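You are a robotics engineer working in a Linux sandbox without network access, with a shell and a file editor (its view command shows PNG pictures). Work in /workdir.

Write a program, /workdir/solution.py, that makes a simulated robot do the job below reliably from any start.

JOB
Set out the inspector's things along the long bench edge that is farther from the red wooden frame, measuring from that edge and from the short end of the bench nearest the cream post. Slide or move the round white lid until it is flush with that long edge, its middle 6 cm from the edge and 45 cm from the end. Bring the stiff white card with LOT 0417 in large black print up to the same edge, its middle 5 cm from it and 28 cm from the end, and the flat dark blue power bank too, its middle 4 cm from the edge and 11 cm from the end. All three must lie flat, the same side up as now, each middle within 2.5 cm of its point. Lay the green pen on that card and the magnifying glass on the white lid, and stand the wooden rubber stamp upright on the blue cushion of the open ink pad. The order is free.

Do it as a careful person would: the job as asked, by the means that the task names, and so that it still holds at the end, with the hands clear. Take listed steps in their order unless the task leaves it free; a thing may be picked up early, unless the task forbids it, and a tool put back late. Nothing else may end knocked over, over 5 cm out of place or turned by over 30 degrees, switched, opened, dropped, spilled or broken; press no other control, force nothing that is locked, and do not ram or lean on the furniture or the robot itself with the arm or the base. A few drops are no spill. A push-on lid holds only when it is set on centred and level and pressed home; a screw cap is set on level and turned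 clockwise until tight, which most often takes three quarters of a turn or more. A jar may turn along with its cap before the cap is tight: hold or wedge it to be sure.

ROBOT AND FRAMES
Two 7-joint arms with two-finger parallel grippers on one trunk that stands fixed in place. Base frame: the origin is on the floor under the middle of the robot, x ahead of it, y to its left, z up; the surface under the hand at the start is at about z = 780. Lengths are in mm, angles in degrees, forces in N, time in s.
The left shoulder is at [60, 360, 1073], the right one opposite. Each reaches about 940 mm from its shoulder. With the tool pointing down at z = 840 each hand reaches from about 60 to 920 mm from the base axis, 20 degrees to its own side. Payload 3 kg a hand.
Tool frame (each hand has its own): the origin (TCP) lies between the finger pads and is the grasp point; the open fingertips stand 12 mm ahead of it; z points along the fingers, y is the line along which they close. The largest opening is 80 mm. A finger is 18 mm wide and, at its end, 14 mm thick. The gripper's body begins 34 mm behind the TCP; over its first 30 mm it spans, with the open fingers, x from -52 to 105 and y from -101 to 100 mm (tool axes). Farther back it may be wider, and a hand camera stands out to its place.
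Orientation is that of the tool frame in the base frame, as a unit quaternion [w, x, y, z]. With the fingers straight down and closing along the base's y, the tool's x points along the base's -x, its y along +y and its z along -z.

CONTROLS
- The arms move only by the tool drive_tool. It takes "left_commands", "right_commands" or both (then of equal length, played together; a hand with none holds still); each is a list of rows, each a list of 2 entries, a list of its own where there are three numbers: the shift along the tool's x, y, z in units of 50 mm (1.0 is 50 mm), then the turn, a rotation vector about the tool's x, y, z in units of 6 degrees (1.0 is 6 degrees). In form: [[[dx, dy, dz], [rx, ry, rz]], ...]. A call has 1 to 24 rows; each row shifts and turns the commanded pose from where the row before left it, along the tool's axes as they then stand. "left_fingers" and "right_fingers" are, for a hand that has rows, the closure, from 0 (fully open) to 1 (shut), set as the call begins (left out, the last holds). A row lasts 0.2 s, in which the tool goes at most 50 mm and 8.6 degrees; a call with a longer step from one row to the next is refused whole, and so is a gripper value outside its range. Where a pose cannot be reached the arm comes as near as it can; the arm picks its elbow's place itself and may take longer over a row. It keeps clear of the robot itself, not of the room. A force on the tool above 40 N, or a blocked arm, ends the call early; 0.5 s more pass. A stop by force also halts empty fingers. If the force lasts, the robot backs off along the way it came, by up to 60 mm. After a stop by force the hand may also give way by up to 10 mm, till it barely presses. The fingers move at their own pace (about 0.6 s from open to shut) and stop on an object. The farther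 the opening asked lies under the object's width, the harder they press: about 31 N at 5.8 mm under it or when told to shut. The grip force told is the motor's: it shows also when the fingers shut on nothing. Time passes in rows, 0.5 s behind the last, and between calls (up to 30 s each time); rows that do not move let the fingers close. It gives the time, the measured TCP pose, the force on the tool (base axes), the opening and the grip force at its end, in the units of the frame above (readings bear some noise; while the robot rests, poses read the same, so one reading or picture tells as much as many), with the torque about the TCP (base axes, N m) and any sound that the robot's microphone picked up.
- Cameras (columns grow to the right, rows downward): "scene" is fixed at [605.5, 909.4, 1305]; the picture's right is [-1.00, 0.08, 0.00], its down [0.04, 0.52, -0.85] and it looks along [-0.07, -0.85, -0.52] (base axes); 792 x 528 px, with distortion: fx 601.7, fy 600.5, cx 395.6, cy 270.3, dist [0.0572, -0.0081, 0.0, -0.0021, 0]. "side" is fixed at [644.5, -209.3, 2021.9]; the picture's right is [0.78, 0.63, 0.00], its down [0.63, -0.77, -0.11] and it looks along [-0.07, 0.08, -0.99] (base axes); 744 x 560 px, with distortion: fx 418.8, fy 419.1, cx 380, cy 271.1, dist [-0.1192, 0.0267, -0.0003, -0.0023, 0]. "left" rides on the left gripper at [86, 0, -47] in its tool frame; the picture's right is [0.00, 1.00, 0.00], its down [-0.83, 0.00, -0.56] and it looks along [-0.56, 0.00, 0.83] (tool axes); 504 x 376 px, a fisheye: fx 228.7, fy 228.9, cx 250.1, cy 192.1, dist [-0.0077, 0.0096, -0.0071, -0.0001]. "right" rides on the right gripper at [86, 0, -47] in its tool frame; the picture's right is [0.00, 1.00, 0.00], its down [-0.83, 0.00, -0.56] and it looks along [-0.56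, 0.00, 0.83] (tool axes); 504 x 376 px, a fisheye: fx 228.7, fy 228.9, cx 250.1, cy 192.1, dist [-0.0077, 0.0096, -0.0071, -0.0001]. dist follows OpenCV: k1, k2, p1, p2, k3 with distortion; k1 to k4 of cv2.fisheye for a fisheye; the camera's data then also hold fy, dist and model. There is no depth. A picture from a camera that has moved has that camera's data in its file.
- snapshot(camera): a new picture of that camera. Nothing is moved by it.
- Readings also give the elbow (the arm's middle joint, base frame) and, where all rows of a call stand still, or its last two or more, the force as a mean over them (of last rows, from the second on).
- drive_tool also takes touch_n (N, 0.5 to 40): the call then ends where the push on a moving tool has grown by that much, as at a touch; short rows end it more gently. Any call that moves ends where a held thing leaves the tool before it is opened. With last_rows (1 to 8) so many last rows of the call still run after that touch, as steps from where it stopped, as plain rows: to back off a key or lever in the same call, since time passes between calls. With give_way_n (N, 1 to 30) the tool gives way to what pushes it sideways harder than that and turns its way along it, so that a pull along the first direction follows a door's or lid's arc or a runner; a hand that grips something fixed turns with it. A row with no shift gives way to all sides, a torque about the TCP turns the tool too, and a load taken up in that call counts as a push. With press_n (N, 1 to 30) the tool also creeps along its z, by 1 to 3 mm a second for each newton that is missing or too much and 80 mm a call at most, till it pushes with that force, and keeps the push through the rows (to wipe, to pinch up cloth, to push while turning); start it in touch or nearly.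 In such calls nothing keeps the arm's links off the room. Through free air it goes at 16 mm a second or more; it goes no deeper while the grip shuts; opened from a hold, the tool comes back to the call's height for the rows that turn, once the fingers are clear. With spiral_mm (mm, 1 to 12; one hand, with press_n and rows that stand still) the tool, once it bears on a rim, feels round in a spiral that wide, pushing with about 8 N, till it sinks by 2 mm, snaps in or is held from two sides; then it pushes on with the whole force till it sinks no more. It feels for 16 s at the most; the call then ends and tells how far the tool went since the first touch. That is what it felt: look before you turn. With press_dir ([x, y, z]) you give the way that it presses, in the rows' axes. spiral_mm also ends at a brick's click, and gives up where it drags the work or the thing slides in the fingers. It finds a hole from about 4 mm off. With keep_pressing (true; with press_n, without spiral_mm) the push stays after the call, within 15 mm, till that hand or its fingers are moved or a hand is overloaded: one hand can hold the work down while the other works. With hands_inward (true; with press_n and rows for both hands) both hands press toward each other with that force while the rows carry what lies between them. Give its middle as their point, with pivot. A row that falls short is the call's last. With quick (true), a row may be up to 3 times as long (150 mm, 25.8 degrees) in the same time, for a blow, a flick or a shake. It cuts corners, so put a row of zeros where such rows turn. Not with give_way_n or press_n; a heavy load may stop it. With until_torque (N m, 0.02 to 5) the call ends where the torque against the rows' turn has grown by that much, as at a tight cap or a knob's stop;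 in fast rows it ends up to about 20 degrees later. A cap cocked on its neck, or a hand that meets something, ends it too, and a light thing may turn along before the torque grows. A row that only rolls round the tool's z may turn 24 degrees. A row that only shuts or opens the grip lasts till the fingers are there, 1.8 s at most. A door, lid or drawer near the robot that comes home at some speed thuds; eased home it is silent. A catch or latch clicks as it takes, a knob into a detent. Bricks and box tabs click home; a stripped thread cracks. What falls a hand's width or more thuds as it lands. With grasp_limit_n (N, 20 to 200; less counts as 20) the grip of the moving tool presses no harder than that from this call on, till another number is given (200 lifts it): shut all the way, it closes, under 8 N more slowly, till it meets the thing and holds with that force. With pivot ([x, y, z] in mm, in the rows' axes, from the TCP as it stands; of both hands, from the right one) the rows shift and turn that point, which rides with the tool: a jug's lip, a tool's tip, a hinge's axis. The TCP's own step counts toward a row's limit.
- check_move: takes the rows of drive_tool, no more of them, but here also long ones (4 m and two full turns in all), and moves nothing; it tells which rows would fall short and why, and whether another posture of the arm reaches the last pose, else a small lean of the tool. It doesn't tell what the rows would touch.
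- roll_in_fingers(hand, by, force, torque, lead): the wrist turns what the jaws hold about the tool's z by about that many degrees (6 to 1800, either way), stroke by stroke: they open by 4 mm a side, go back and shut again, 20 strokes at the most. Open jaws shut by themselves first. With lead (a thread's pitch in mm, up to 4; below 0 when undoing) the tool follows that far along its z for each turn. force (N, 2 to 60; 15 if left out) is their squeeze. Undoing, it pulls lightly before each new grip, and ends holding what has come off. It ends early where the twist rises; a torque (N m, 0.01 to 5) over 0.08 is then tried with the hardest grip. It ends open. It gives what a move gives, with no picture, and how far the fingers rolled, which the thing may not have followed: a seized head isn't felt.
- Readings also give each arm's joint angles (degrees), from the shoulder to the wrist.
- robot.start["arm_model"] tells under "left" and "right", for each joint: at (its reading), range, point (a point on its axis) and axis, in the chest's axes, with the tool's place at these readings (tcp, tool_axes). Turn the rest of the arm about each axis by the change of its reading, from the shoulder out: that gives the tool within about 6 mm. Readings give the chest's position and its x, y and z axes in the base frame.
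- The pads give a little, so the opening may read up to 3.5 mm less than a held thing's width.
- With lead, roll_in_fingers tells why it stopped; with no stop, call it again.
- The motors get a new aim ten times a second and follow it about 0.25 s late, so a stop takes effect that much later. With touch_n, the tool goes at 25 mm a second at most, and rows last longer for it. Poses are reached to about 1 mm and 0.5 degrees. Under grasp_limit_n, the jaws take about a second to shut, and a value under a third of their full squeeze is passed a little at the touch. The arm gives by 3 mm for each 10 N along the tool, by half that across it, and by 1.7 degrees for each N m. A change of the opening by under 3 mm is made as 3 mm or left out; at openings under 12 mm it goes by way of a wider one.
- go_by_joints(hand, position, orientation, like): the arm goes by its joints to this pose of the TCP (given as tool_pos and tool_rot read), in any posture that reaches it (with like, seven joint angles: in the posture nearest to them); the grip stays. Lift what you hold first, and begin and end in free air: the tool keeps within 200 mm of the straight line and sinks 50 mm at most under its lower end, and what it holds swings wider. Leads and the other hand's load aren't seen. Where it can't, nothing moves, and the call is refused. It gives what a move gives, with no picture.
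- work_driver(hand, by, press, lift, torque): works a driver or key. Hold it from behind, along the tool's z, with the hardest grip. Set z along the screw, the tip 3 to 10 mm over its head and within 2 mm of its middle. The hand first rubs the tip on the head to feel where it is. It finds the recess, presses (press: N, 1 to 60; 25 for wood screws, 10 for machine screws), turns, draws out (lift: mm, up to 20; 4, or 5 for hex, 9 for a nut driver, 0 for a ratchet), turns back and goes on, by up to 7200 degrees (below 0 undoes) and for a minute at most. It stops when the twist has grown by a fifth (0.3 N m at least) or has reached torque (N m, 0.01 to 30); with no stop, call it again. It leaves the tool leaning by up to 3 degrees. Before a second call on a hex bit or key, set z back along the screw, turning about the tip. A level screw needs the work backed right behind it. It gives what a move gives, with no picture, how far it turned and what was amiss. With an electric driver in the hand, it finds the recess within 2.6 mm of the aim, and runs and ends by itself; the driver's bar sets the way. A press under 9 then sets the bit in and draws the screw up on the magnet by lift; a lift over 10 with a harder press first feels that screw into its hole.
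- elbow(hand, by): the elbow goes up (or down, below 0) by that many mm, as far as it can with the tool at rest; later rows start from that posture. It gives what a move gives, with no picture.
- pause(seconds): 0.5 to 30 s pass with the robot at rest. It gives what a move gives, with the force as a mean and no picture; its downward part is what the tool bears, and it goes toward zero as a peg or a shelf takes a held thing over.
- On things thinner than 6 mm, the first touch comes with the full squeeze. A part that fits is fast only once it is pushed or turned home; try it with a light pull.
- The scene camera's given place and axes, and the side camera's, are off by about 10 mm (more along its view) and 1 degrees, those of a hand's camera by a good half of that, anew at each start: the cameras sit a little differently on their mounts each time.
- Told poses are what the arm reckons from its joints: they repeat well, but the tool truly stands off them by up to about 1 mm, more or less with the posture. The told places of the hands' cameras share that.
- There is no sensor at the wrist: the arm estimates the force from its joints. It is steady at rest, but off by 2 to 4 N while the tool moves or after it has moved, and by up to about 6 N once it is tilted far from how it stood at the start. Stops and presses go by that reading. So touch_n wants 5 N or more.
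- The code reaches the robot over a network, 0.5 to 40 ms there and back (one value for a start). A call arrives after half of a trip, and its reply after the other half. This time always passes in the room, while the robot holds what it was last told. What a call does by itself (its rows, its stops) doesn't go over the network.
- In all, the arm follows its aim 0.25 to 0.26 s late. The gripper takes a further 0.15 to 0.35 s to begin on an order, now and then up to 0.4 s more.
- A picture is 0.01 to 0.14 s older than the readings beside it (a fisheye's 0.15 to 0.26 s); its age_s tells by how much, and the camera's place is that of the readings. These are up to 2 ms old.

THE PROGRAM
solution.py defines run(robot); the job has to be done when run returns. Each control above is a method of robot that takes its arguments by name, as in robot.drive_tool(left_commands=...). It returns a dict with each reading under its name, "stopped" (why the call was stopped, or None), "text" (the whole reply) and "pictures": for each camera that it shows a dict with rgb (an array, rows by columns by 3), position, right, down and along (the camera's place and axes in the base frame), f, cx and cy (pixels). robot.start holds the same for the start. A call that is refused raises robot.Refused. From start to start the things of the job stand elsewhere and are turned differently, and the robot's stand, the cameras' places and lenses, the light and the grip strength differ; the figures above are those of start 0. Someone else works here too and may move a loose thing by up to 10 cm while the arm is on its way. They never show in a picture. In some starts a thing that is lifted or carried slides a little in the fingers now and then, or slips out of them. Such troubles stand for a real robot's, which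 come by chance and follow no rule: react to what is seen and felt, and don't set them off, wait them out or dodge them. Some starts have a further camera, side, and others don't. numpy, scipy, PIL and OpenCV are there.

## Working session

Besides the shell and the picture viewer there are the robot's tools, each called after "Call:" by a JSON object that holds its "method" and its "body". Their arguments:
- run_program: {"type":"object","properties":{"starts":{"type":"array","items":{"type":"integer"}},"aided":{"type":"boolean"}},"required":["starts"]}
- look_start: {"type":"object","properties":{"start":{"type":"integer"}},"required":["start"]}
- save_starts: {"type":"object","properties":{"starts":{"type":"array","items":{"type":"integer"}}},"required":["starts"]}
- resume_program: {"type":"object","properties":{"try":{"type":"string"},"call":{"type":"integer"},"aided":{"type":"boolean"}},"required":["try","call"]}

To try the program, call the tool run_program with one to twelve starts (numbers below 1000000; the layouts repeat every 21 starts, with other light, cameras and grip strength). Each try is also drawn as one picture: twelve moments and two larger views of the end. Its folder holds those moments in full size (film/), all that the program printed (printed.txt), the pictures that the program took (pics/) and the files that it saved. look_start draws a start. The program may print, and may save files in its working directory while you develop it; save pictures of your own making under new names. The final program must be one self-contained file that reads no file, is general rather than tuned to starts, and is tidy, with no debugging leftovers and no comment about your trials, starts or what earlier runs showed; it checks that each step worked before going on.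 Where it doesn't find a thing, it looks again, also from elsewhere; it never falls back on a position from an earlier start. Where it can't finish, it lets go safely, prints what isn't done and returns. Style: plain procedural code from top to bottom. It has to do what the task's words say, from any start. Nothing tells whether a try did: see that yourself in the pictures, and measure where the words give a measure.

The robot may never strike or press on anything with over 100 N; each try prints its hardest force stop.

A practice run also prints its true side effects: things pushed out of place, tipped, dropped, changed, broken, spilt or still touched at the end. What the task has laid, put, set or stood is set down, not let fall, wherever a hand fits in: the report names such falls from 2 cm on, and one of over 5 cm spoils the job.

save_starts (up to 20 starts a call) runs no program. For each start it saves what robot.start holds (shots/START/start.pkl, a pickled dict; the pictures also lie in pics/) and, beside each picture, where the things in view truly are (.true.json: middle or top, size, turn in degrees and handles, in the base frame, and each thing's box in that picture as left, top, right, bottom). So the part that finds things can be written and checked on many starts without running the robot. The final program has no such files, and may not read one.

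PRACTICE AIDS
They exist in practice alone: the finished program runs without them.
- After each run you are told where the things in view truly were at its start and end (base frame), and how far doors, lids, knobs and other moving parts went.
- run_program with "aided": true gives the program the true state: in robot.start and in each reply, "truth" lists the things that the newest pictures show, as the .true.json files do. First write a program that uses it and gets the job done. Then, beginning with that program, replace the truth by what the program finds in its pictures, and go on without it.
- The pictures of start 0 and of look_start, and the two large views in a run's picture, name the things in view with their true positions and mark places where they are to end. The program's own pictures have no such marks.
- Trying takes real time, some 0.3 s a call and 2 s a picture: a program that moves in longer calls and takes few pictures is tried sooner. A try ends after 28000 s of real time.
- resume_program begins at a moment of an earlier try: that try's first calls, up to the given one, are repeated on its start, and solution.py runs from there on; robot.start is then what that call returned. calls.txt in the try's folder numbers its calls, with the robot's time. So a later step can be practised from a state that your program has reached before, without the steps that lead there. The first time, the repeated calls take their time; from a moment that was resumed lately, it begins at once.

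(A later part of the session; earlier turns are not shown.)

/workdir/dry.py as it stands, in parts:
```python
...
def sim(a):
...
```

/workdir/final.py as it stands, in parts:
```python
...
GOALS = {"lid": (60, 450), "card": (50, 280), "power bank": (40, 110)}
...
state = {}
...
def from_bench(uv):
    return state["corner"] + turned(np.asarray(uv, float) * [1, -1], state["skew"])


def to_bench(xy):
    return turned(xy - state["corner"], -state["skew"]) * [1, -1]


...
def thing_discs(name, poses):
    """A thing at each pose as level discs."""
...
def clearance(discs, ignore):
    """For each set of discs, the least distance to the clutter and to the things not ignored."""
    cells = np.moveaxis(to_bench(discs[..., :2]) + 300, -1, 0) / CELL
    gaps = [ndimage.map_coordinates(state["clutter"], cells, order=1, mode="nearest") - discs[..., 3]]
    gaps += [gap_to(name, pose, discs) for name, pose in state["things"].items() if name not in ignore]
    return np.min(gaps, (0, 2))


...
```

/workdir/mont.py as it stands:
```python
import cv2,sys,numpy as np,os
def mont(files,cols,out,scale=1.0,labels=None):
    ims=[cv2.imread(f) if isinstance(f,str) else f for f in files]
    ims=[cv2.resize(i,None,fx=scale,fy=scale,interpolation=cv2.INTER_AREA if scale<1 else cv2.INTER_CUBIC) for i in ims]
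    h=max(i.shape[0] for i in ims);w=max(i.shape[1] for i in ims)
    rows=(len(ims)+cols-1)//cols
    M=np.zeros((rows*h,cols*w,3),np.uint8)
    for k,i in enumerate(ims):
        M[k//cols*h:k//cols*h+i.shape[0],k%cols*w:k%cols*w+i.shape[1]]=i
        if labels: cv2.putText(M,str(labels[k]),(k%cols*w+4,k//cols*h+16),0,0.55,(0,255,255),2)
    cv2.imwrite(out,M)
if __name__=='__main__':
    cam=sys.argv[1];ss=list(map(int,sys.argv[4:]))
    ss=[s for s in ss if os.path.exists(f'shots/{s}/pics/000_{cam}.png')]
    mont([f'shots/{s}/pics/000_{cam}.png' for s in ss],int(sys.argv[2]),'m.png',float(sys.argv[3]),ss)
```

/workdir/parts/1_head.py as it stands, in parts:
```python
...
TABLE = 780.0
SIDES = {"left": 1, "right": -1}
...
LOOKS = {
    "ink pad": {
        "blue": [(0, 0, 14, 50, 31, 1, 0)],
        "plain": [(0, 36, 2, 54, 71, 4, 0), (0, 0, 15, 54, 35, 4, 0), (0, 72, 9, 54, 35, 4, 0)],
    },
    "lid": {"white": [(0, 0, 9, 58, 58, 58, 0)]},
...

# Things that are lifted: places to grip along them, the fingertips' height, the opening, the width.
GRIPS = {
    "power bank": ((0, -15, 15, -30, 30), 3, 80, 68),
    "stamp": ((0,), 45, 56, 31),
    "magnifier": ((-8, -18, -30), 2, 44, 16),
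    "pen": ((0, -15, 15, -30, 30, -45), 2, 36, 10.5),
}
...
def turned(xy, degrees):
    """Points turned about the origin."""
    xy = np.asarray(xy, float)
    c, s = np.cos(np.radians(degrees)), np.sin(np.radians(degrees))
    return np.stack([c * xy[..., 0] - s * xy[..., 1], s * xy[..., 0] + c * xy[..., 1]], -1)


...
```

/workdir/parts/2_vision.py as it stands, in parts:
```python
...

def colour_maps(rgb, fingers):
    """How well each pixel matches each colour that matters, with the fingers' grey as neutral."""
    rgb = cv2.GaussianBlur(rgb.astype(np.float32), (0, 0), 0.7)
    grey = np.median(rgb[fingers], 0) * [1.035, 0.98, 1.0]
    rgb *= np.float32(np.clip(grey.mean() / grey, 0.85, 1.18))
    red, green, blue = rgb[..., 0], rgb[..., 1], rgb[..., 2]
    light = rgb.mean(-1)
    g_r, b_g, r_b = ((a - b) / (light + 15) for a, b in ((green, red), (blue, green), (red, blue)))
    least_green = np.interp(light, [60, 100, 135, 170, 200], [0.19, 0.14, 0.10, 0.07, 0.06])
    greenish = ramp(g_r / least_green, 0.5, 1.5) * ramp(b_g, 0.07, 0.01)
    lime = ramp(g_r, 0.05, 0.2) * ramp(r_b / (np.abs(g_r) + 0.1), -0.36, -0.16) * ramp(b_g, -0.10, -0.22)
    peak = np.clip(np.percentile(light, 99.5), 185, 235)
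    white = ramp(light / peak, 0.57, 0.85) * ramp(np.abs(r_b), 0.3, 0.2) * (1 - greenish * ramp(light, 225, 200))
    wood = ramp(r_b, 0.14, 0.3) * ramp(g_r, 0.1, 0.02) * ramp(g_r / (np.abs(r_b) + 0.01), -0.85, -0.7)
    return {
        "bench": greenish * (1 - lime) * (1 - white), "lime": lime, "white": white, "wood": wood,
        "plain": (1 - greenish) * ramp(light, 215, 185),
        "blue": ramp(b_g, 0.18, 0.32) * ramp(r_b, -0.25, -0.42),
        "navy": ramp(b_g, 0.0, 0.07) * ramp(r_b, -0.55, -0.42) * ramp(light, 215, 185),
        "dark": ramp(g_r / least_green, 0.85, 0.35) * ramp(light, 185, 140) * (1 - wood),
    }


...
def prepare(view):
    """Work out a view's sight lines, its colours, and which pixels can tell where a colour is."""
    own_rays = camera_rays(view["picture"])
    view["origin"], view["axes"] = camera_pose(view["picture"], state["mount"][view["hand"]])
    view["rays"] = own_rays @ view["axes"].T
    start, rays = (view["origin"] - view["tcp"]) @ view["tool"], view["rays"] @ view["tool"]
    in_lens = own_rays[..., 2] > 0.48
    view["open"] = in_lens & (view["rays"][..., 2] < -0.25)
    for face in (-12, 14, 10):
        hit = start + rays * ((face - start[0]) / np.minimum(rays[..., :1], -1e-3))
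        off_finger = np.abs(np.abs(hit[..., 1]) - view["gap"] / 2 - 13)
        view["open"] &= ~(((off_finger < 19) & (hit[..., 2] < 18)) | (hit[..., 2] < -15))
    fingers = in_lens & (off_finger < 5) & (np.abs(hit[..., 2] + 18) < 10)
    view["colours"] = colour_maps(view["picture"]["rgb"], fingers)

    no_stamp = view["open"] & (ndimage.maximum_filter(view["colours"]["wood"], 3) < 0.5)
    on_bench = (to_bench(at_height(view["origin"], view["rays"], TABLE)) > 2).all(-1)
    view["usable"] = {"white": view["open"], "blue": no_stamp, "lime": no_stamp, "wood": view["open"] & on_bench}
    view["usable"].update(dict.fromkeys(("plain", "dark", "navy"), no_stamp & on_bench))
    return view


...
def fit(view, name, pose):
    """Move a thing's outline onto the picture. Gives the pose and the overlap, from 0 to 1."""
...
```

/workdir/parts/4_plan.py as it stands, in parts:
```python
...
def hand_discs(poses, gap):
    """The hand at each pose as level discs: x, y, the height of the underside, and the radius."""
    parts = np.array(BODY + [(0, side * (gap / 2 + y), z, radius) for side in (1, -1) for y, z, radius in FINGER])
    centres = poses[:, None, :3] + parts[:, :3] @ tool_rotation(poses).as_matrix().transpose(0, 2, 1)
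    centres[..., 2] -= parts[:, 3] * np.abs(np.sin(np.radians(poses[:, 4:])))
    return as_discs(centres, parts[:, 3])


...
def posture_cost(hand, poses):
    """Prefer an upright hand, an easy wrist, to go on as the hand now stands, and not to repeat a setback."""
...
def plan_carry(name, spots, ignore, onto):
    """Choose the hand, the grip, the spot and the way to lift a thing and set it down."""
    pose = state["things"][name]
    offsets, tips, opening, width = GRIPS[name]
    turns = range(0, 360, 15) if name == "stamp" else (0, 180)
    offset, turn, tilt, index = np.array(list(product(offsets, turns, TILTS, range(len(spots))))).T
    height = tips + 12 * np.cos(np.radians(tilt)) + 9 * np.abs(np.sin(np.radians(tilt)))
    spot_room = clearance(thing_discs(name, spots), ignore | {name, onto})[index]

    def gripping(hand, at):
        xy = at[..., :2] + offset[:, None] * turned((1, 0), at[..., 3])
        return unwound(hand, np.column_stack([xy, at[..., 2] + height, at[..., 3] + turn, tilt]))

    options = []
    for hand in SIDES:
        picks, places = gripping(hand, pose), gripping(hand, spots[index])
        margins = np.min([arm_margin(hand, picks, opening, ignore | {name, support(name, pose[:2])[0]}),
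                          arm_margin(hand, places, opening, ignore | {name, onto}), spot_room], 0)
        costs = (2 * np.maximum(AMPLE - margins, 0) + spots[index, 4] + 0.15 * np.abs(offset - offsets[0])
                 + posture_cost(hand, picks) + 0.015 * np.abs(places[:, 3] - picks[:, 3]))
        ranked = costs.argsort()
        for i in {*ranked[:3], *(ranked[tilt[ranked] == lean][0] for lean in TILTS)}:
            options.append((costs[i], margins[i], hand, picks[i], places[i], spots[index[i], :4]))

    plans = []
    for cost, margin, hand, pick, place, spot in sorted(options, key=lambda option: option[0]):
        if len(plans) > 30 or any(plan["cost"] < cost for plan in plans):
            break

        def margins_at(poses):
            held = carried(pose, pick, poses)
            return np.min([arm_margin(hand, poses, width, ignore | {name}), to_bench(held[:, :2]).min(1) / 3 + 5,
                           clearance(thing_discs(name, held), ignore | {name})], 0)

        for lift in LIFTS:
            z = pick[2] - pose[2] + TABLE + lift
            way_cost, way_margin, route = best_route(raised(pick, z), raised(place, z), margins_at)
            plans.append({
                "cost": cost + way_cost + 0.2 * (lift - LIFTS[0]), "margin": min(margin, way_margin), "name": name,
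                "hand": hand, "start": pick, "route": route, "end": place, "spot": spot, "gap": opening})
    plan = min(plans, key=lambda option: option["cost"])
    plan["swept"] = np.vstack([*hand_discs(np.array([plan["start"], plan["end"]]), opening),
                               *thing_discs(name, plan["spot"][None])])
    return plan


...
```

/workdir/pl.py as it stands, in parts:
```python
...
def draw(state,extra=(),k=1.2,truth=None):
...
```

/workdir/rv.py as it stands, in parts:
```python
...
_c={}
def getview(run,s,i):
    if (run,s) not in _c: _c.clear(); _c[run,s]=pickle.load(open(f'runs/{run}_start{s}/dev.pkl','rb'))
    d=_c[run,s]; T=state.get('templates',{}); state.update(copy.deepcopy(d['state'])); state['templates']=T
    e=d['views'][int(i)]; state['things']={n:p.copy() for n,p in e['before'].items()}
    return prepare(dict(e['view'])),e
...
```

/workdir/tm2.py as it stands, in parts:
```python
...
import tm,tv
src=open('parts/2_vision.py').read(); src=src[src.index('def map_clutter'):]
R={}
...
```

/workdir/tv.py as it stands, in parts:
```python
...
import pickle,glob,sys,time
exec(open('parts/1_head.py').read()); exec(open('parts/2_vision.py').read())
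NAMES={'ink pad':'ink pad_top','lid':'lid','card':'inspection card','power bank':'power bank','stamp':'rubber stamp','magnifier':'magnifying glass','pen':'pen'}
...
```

View /workdir/m.png

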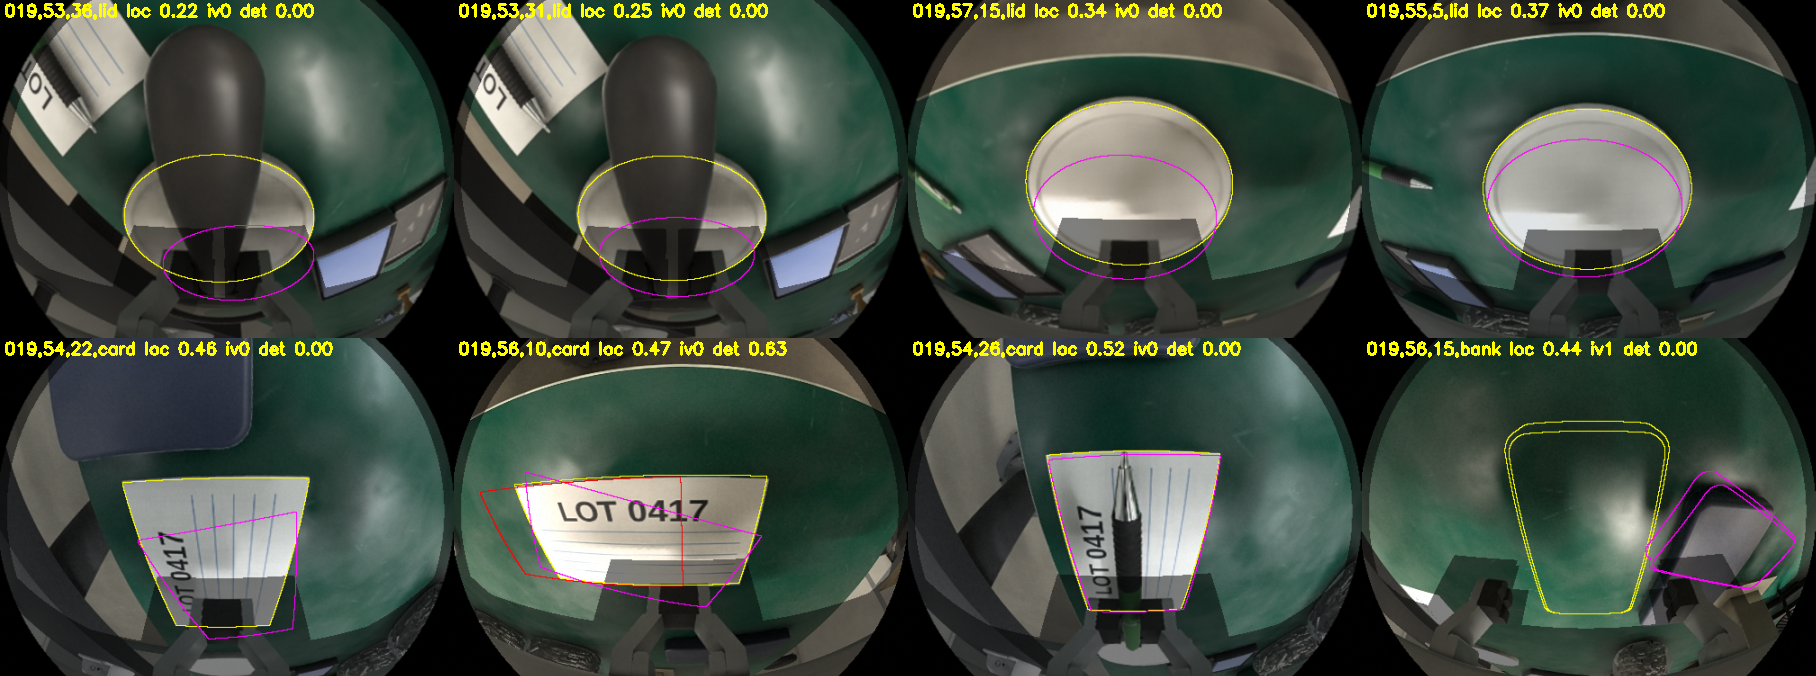

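```bash
cd /workdir && python3 - <<'EOF'
def sub(f,a,b):
    s=open(f).read(); assert s.count(a)==1,(f,a,s.count(a)); open(f,'w').write(s.replace(a,b))
H,V,T,P,M=['parts/'+x for x in('1_head.py','2_vision.py','3_track.py','4_plan.py','5_move.py')]
sub(V,'def colour_maps(rgb, fingers):','def colour_maps(rgb, fingers, shaded):')
sub(V,'peak = np.clip(np.percentile(light, 99.5), 185, 235)','peak = 130 if shaded else np.clip(np.percentile(light, 99.5), 185, 235)')
sub(V,'''    view["colours"] = colour_maps(view["picture"]["rgb"], fingers)
''','''    shaded = view["origin"][2] < TABLE + 120  # by the hand itself
    view["colours"] = colour_maps(view["picture"]["rgb"], fingers, shaded)
''')
sub(V,'''    view["usable"] = {"white": view["open"], "blue": no_stamp, "lime": no_stamp, "wood": view["open"] & on_bench}
    view["usable"].update(dict.fromkeys(("plain", "dark", "navy"), no_stamp & on_bench))
''','''    view["usable"] = {"white": view["open"] & on_bench if shaded else view["open"], "wood": view["open"] & on_bench,
                      "blue": no_stamp, "lime": no_stamp, **dict.fromkeys(("plain", "dark", "navy"), no_stamp & on_bench)}
''')
EOF
python3 build.py dev; cat > sc.py <<'EOF'
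from rv import *
from rv import _c
import glob,multiprocessing as mp
def one(d):
    run,s=d[5:8],d.split('start')[1]; getview(run,s,0); R=[]; rng=np.random.default_rng(0)
    for i,e in enumerate(_c[run,s]['views']):
        n=e.get('close')
        if not n or np.linalg.norm(e['truth'][n][:2]-e['before'][n][:2])>10: continue
        v,e=getview(run,s,i); k=e['before'][n]; p,sc=fit(v,n,k); miss=0
        for j in range(3):
            k2=k+np.r_[turned((rng.uniform(25,100),0),rng.uniform(0,360)),0,0]; p2,s2=fit(v,n,k2); miss+= s2>0.5 and np.linalg.norm((p2-k2)[:2])<10
        R.append((n,sc,np.linalg.norm((p-k)[:2]),f'{run},{s},{i}',miss))
    return R
if __name__=='__main__':
    R=sum(mp.Pool(2).map(one,sum((glob.glob(f'runs/{r}_start*') for r in sys.argv[1:]),[]),1),[])
    for n in LOOKS:
        r=sorted([x for x in R if x[0]==n],key=lambda x:x[1]); r2=sorted(r,key=lambda x:-x[2])
        print(n,len(r),'missed',sum(x[4] for x in r),' '.join(f'{x[3]}:{x[1]:.2f}' for x in r[:4]),'|',' '.join(f'{x[3]}:{x[2]:.1f}' for x in r2[:4]))
EOF
python3 sc.py 019
```

```text
1088 lines
ink pad 8 missed 0 019,52,30:0.89 019,53,40:0.93 019,50,35:0.93 019,55,43:0.94 | 019,51,26:3.0 019,52,30:3.0 019,55,43:2.7 019,56,41:2.5
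lid 51 missed 0 019,54,1:0.79 019,52,1:0.86 019,54,30:0.86 019,55,37:0.87 | 019,51,22:4.0 019,56,37:3.7 019,57,42:3.5 019,55,37:2.9
card 38 missed 0 019,53,27:0.77 019,53,22:0.77 019,56,33:0.84 019,54,12:0.85 | 019,53,27:2.9 019,52,22:1.8 019,51,8:1.8 019,51,14:1.8
power bank 9 missed 0 019,53,17:0.66 019,56,19:0.81 019,57,25:0.85 019,52,15:0.86 | 019,51,11:2.6 019,53,17:2.6 019,55,19:2.2 019,57,25:1.8
stamp 9 missed 0 019,57,45:0.86 019,52,29:0.86 019,50,34:0.87 019,56,40:0.88 | 019,54,33:1.2 019,53,39:1.2 019,56,40:1.1 019,55,40:0.7
magnifier 9 missed 1 019,52,25:0.62 019,50,30:0.73 019,56,36:0.75 019,57,41:0.77 | 019,54,29:3.1 019,53,30:2.0 019,52,25:1.3 019,50,30:1.2
pen 11 missed 0 019,56,27:0.80 019,52,21:0.81 019,53,26:0.81 019,50,26:0.82 | 019,53,21:5.0 019,53,26:5.0 019,56,32:4.5 019,56,27:2.5
```

```bash
cd /workdir && cat > dry2.py <<'EOF'
import dry,sys,pickle
from dry import *
def layout(seed):
    rng=np.random.default_rng(seed); U=rng.uniform
    corner=np.array([rng.choice([300,350,400,450,500,550]),rng.choice([400,450,500,550,600])],float)
    state.update(corner=corner,skew=0.,things={},clutter=C)
    Z={'lid':(200,200,410,410),'ink pad':(130,240,515,645),'card':(45,240,70,280),'power bank':(110,260,60,270),'stamp':(65,268,555,860),'magnifier':(70,205,735,1010),'pen':(8,200,560,735)}
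    for n,z in Z.items():
        for k in range(2000):
            p=np.r_[from_bench((U(*z[:2]),U(*z[2:]))),TABLE,90 if n in GOALS else U(0,360)]
            if n=='ink pad' and k==0 and U()<.4: p=np.r_[from_bench((236,560)),TABLE,90]
            d=thing_discs(n,p[None])
            if clearance(d,{n})[0]>(3 if n in GOALS else 12) and (to_bench(d[0,:,:2])[:,0]-d[0,:,3]).min()>-4: break
        state['things'][n]=p
    return dict(corner=corner,things=dict(state['things']))
def go(seed):
    L[seed]=layout(seed); r,b=sim((seed,0))
    if b: r=f"{L[seed]['corner']} "+r
    return r,b
L=dry.L=dict(enumerate(L)) if isinstance(L,list) else L
if __name__=='__main__':
    import multiprocessing as mp
    R=mp.Pool(2).map(go,eval(sys.argv[1]),1)
    for r,b in R:
        if b: print(r[:200])
    print(sum(b for _,b in R),'bad;',sum('UNDONE' in r for r,_ in R),'undone of',len(R))
EOF
time timeout 575 python3 dry2.py "range(1000,1250)"
```

```text
[550. 550.] 1001  3s worst -4 UNDONE ['lid', 'magnifier'] pow.l m18 y-90>-90 t0 h30 | pen.l m18 y-106>-90 t0 h30 | sta.r m-4 y27>20 t-20 h30
[450. 450.] 1006  9s worst -10 pow.l m18 y-90>-90 t0 h30 | mag.r m14 y18>60 t0 h30 | sta.r m36 y52>-14 t0 h30 | pen.r m-10 y24>90 t-8 h105
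[350. 450.] 1011  5s worst 0 pow.l m15 y-90>-90 t0 h30 | pen.l m19 y-127>-90 t0 h38 | sta.l m24 y-88>-7 t0 h30 | ll0 | ll0 | ll0 | ll6 | ll3 | mag.r m14 y-91>60 t0 h50
[300. 550.] 1013  7s worst 2 pow.l m7 y-90>-90 t0 h30 | mag.r m15 y-5>60 t0 h30 | sta.r m18 y23>71 t0 h30 | pen.r m2 y0>90 t0 h38
[550. 600.] 1017  3s worst -3 pow.l m14 y-90>-90 t0 h30 | pen.l m17 y-96>-90 t0 h30 | sta.r m20 y17>9 t-8 h30 | ll-3 | ll-2 | ll3 | ll3 | mag.r m15 y85>60 t0 h30
[450. 600.] 1033  3s worst -8 pow.l m7 y-90>-90 t0 h30 | pen.l m21 y-31>-90 t0 h30 | sta.r m28 y14>-14 t0 h30 | ll-8 | ll-8 | ll-5 | mag.r m16 y23>60 t0 h30
[300. 550.] 1051  4s worst -7 pow.l m15 y-90>-90 t0 h30 | pen.l m13 y-97>-90 t0 h30 | mag.r m19 y67>75 t0 h30 | sta.l m-7 y-27>-117 t-14 h30
[450. 450.] 1052  3s worst -16 pow.l m12 y-90>-90 t12 h30 | pen.r m22 y18>90 t0 h30 | sta.r m36 y85>119 t0 h30 | lr-16 | lr-16 | lr-16 | lr-13 | lr-6 | mag.r m13 y34>30 t-8 h105
[350. 400.] 1054  8s worst -4 pow.r m7 y90>90 t0 h30 | mag.r m13 y62>105 t-14 h105 | sta.r m22 y106>12 t0 h30 | pen.l m-4 y-31>-90 t0 h38
[450. 500.] 1081  7s worst -4 pow.l m18 y-90>-90 t0 h30 | sta.r m43 y-1>76 t0 h30 | mag.r m14 y-29>90 t0 h30 | pen.l m-4 y-18>-90 t0 h38
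[300. 500.] 1097  6s worst 1 pen.l m15 y-121>-90 t0 h30 | mag.r m9 y57>75 t0 h38 | sta.r m15 y77>105 t0 h30 | pow.l m1 y-90>-90 t0 h30
[450. 500.] 1098  6s worst -6 pow.l m18 y-90>-90 t0 h30 | mag.r m21 y134>60 t0 h30 | sta.r m34 y59>-2 t0 h30 | pen.r m-6 y52>90 t0 h50
[350. 600.] 1101  2s worst 8 UNDONE ['lid', 'magnifier'] pow.l m8 y-90>-90 t0 h30 | pen.l m15 y-65>-90 t0 h30 | sta.l m35 y-84>-19 t0 h30
[400. 500.] 1102  4s worst -3 pow.l m13 y-90>-90 t0 h30 | pen.l m14 y-83>-90 t0 h38 | sta.l m39 y-82>-14 t0 h30 | ll-3 | ll-2 | ll8 | ll6 | ll6 | mag.r m15 y-8>60 t0 h30
[550. 600.] 1111  3s worst -3 pow.l m12 y-90>-90 t24 h30 | pen.l m22 y-16>-90 t0 h30 | sta.r m16 y20>108 t-14 h30 | ll-3 | ll-3 | ll-3 | mag.r m16 y-30>-30 t-8 h105
[550. 550.] 1119  6s worst -5 pow.l m18 y-90>-90 t0 h30 | mag.r m22 y94>90 t0 h30 | sta.r m30 y87>26 t0 h30 | pen.l m-5 y-45>-90 t0 h50
[550. 500.] 1150  7s worst -1 pow.l m7 y-90>-90 t0 h30 | sta.r m17 y-0>23 t0 h30 | mag.r m24 y-24>60 t0 h30 | pen.r m-1 y-13>80 t-14 h38
[350. 600.] 1156  7s worst -1 pow.l m7 y90>90 t0 h30 | mag.r m15 y3>75 t0 h38 | sta.r m29 y77>114 t0 h30 | pen.r m-1 y103>90 t-8 h105
[450. 450.] 1163  2s worst 10 UNDONE ['lid', 'magnifier'] pow.l m18 y-90>-90 t0 h30 | pen.l m18 y-93>-90 t-8 h30 | sta.r m36 y15>38 t0 h30
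[550. 600.] 1172  3s worst -15 pow.l m14 y-90>-90 t0 h30 | pen.l m14 y-84>-90 t0 h30 | sta.r m33 y13>99 t0 h30 | ll-15 | ll-15 | ll-6 | ll-5 | ll-5 | mag.r m13 y123>45 t0 h50
[550. 500.] 1194  7s worst -5 pow.l m7 y-90>-90 t0 h30 | mag.r m22 y11>75 t0 h38 | sta.r m43 y67>14 t0 h30 | pen.r m-5 y32>90 t0 h38
[550. 400.] 1203  2s worst 15 UNDONE ['lid', 'magnifier'] pow.l m17 y-90>-90 t0 h30 | pen.r m15 y87>90 t-8 h30 | sta.r m26 y94>46 t0 h30
[300. 450.] 1212  5s worst -4 pow.r m5 y90>90 t0 h30 | cl7 | mag.r m15 y-31>75 t0 h30 | sta.r m15 y66>31 t0 h30 | pen.l m-4 y-188>-90 t24 h38
[350. 400.] 1215  2s worst 13 UNDONE ['lid', 'magnifier'] pow.r m18 y90>90 t0 h30 | pen.r m15 y-15>90 t0 h30 | sta.r m17 y6>-32 t0 h30
[400. 450.] 1229  3s worst -9 pow.l m7 y-90>-90 t0 h30 | pen.r m22 y94>90 t0 h30 | sta.r m17 y88>61 t0 h30 | lr-9 | lr-9 | lr-6 | lr-5 | mag.r m13 y52>60 t0 h30
[350. 400.] 1249  3s worst -7 pow.l m7 y-90>-90 t0 h30 | pen.l m16 y-164>-90 t24 h30 | sta.r m26 y-50>28 t0 h30 | lr-7 | lr-7 | lr-7 | lr-4 | lr-7 | mag.r m15 y-5>45 t0 h30
26 bad; 5 undone of 250
real	5m56.204s
user	11m28.772s
sys	0m16.626s
```

```bash
cd /workdir && python3 - <<'EOF'
from dry2 import *
from pl import draw
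from mont import mont
ims=[];S=(1001,1101,1163,1203,1215,1052,1006,1081,1098,1119,1051,1054)
for s in S:
    layout(s); ims.append(draw(state,k=0.55)[:250])
mont(ims,3,'m.png',1,S)
EOF
```

```text
(no output)
```

View /workdir/m.png

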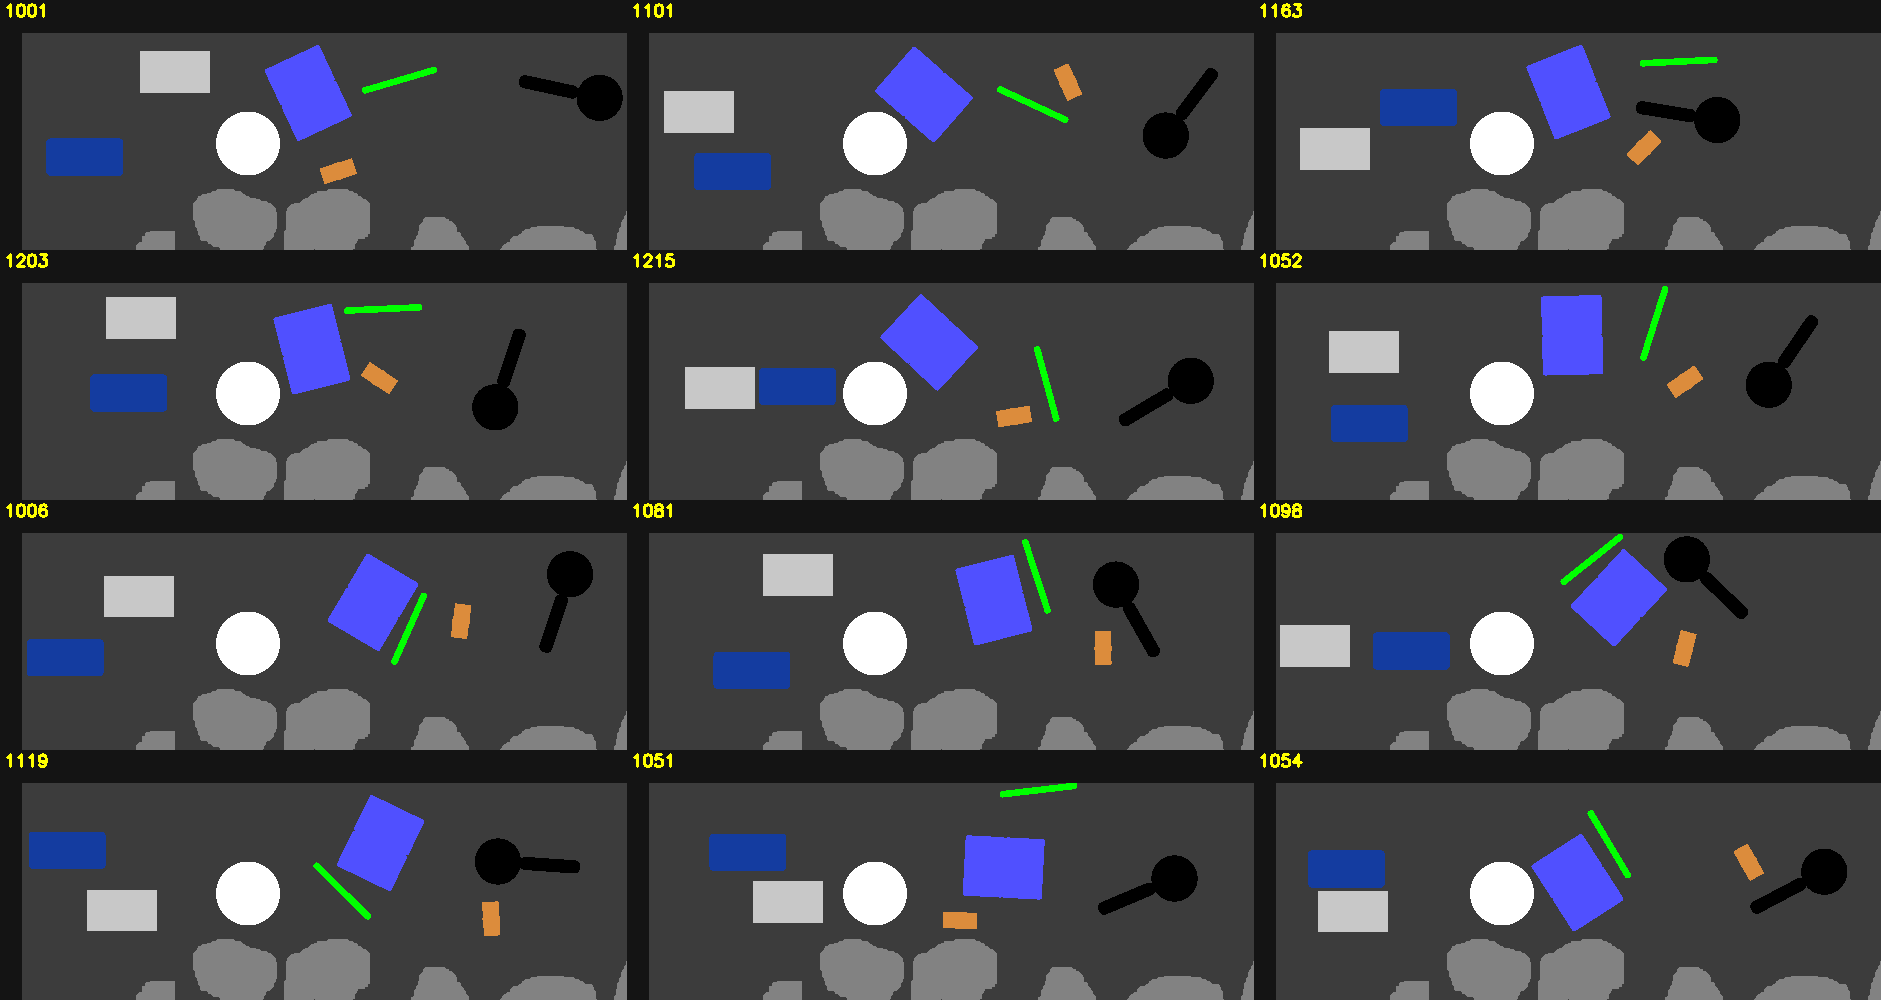

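```bash
cd /workdir && python3 - <<'EOF'
def sub(f,a,b):
    s=open(f).read(); assert s.count(a)==1,(f,a,s.count(a)); open(f,'w').write(s.replace(a,b))
H,V,T,P,M=['parts/'+x for x in('1_head.py','2_vision.py','3_track.py','4_plan.py','5_move.py')]
sub(H,"the fingertips' height, the opening, the width.","the fingertips' height, openings, the width.")
sub(H,'3, 80, 68)','3, (80,), 68)'); sub(H,'45, 56, 31)','45, (56,), 31)'); sub(H,'2, 44, 16)','2, (44, 30), 16)'); sub(H,'2, 36, 10.5)','2, (36, 20), 10.5)')
sub(P,'offsets, tips, opening, width = GRIPS[name]','offsets, tips, openings, width = GRIPS[name]')
sub(P,'''    for hand in SIDES:
        picks''','''    for hand, opening in product(SIDES, openings):
        picks''')
sub(P,'''                 + posture_cost(hand, picks) + 0.015 * np.abs(places[:, 3] - picks[:, 3]))''','''                 + posture_cost(hand, picks) + 0.015 * np.abs(places[:, 3] - picks[:, 3]) + openings[0] - opening)''')
sub(P,'options.append((costs[i], margins[i], hand, picks[i], places[i], spots[index[i], :4]))','options.append((costs[i], margins[i], hand, opening, picks[i], places[i], spots[index[i], :4]))')
sub(P,'for cost, margin, hand, pick, place, spot in sorted','for cost, margin, hand, opening, pick, place, spot in sorted')
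sub(P,'''hand_discs(np.array([plan["start"], plan["end"]]), opening)''','''hand_discs(np.array([plan["start"], plan["end"]]), plan["gap"])''')
EOF
python3 build.py dev; python3 dry2.py "(1006,1081,1098,1119,1054,1150,1156,1194,1212,1013)"; python3 dry.py [0] | tail -1
```

```text
1088 lines
[450. 450.] 1006  8s worst -10 pow.l m18 y-90>-90 t0 h30 | mag.r m14 y18>60 t0 h30 | sta.r m36 y52>-14 t0 h30 | pen.r m-10 y24>90 t-8 h105
[450. 500.] 1081  11s worst -4 pow.l m18 y-90>-90 t0 h30 | sta.r m43 y-1>76 t0 h30 | mag.r m14 y-29>90 t0 h30 | pen.l m-4 y-18>-90 t0 h38
[450. 500.] 1098  8s worst -6 pow.l m18 y-90>-90 t0 h30 | mag.r m21 y134>60 t0 h30 | sta.r m34 y59>-2 t0 h30 | pen.r m-6 y52>90 t0 h50
[550. 550.] 1119  9s worst -5 pow.l m18 y-90>-90 t0 h30 | mag.r m22 y94>90 t0 h30 | sta.r m30 y87>26 t0 h30 | pen.l m-5 y-45>-90 t0 h50
[350. 400.] 1054  8s worst -4 pow.r m7 y90>90 t0 h30 | mag.r m13 y62>105 t-14 h105 | sta.r m22 y106>12 t0 h30 | pen.l m-4 y-31>-90 t0 h38
[350. 600.] 1156  8s worst -1 pow.l m7 y90>90 t0 h30 | mag.r m15 y3>75 t0 h38 | sta.r m29 y77>114 t0 h30 | pen.r m-1 y103>90 t-8 h105
[550. 500.] 1194  10s worst -5 pow.l m7 y-90>-90 t0 h30 | mag.r m22 y11>75 t0 h38 | sta.r m43 y67>14 t0 h30 | pen.r m-5 y32>90 t0 h38
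[300. 450.] 1212  8s worst -4 pow.r m5 y90>90 t0 h30 | cl7 | mag.r m15 y-31>75 t0 h30 | sta.r m15 y66>31 t0 h30 | pen.l m-4 y-188>-90 t24 h38
[300. 550.] 1013  8s worst 2 pow.l m7 y-90>-90 t0 h30 | mag.r m15 y-5>60 t0 h30 | sta.r m18 y23>71 t0 h30 | pen.r m2 y0>90 t0 h38
9 bad; 0 undone of 10
0 bad of 21
```

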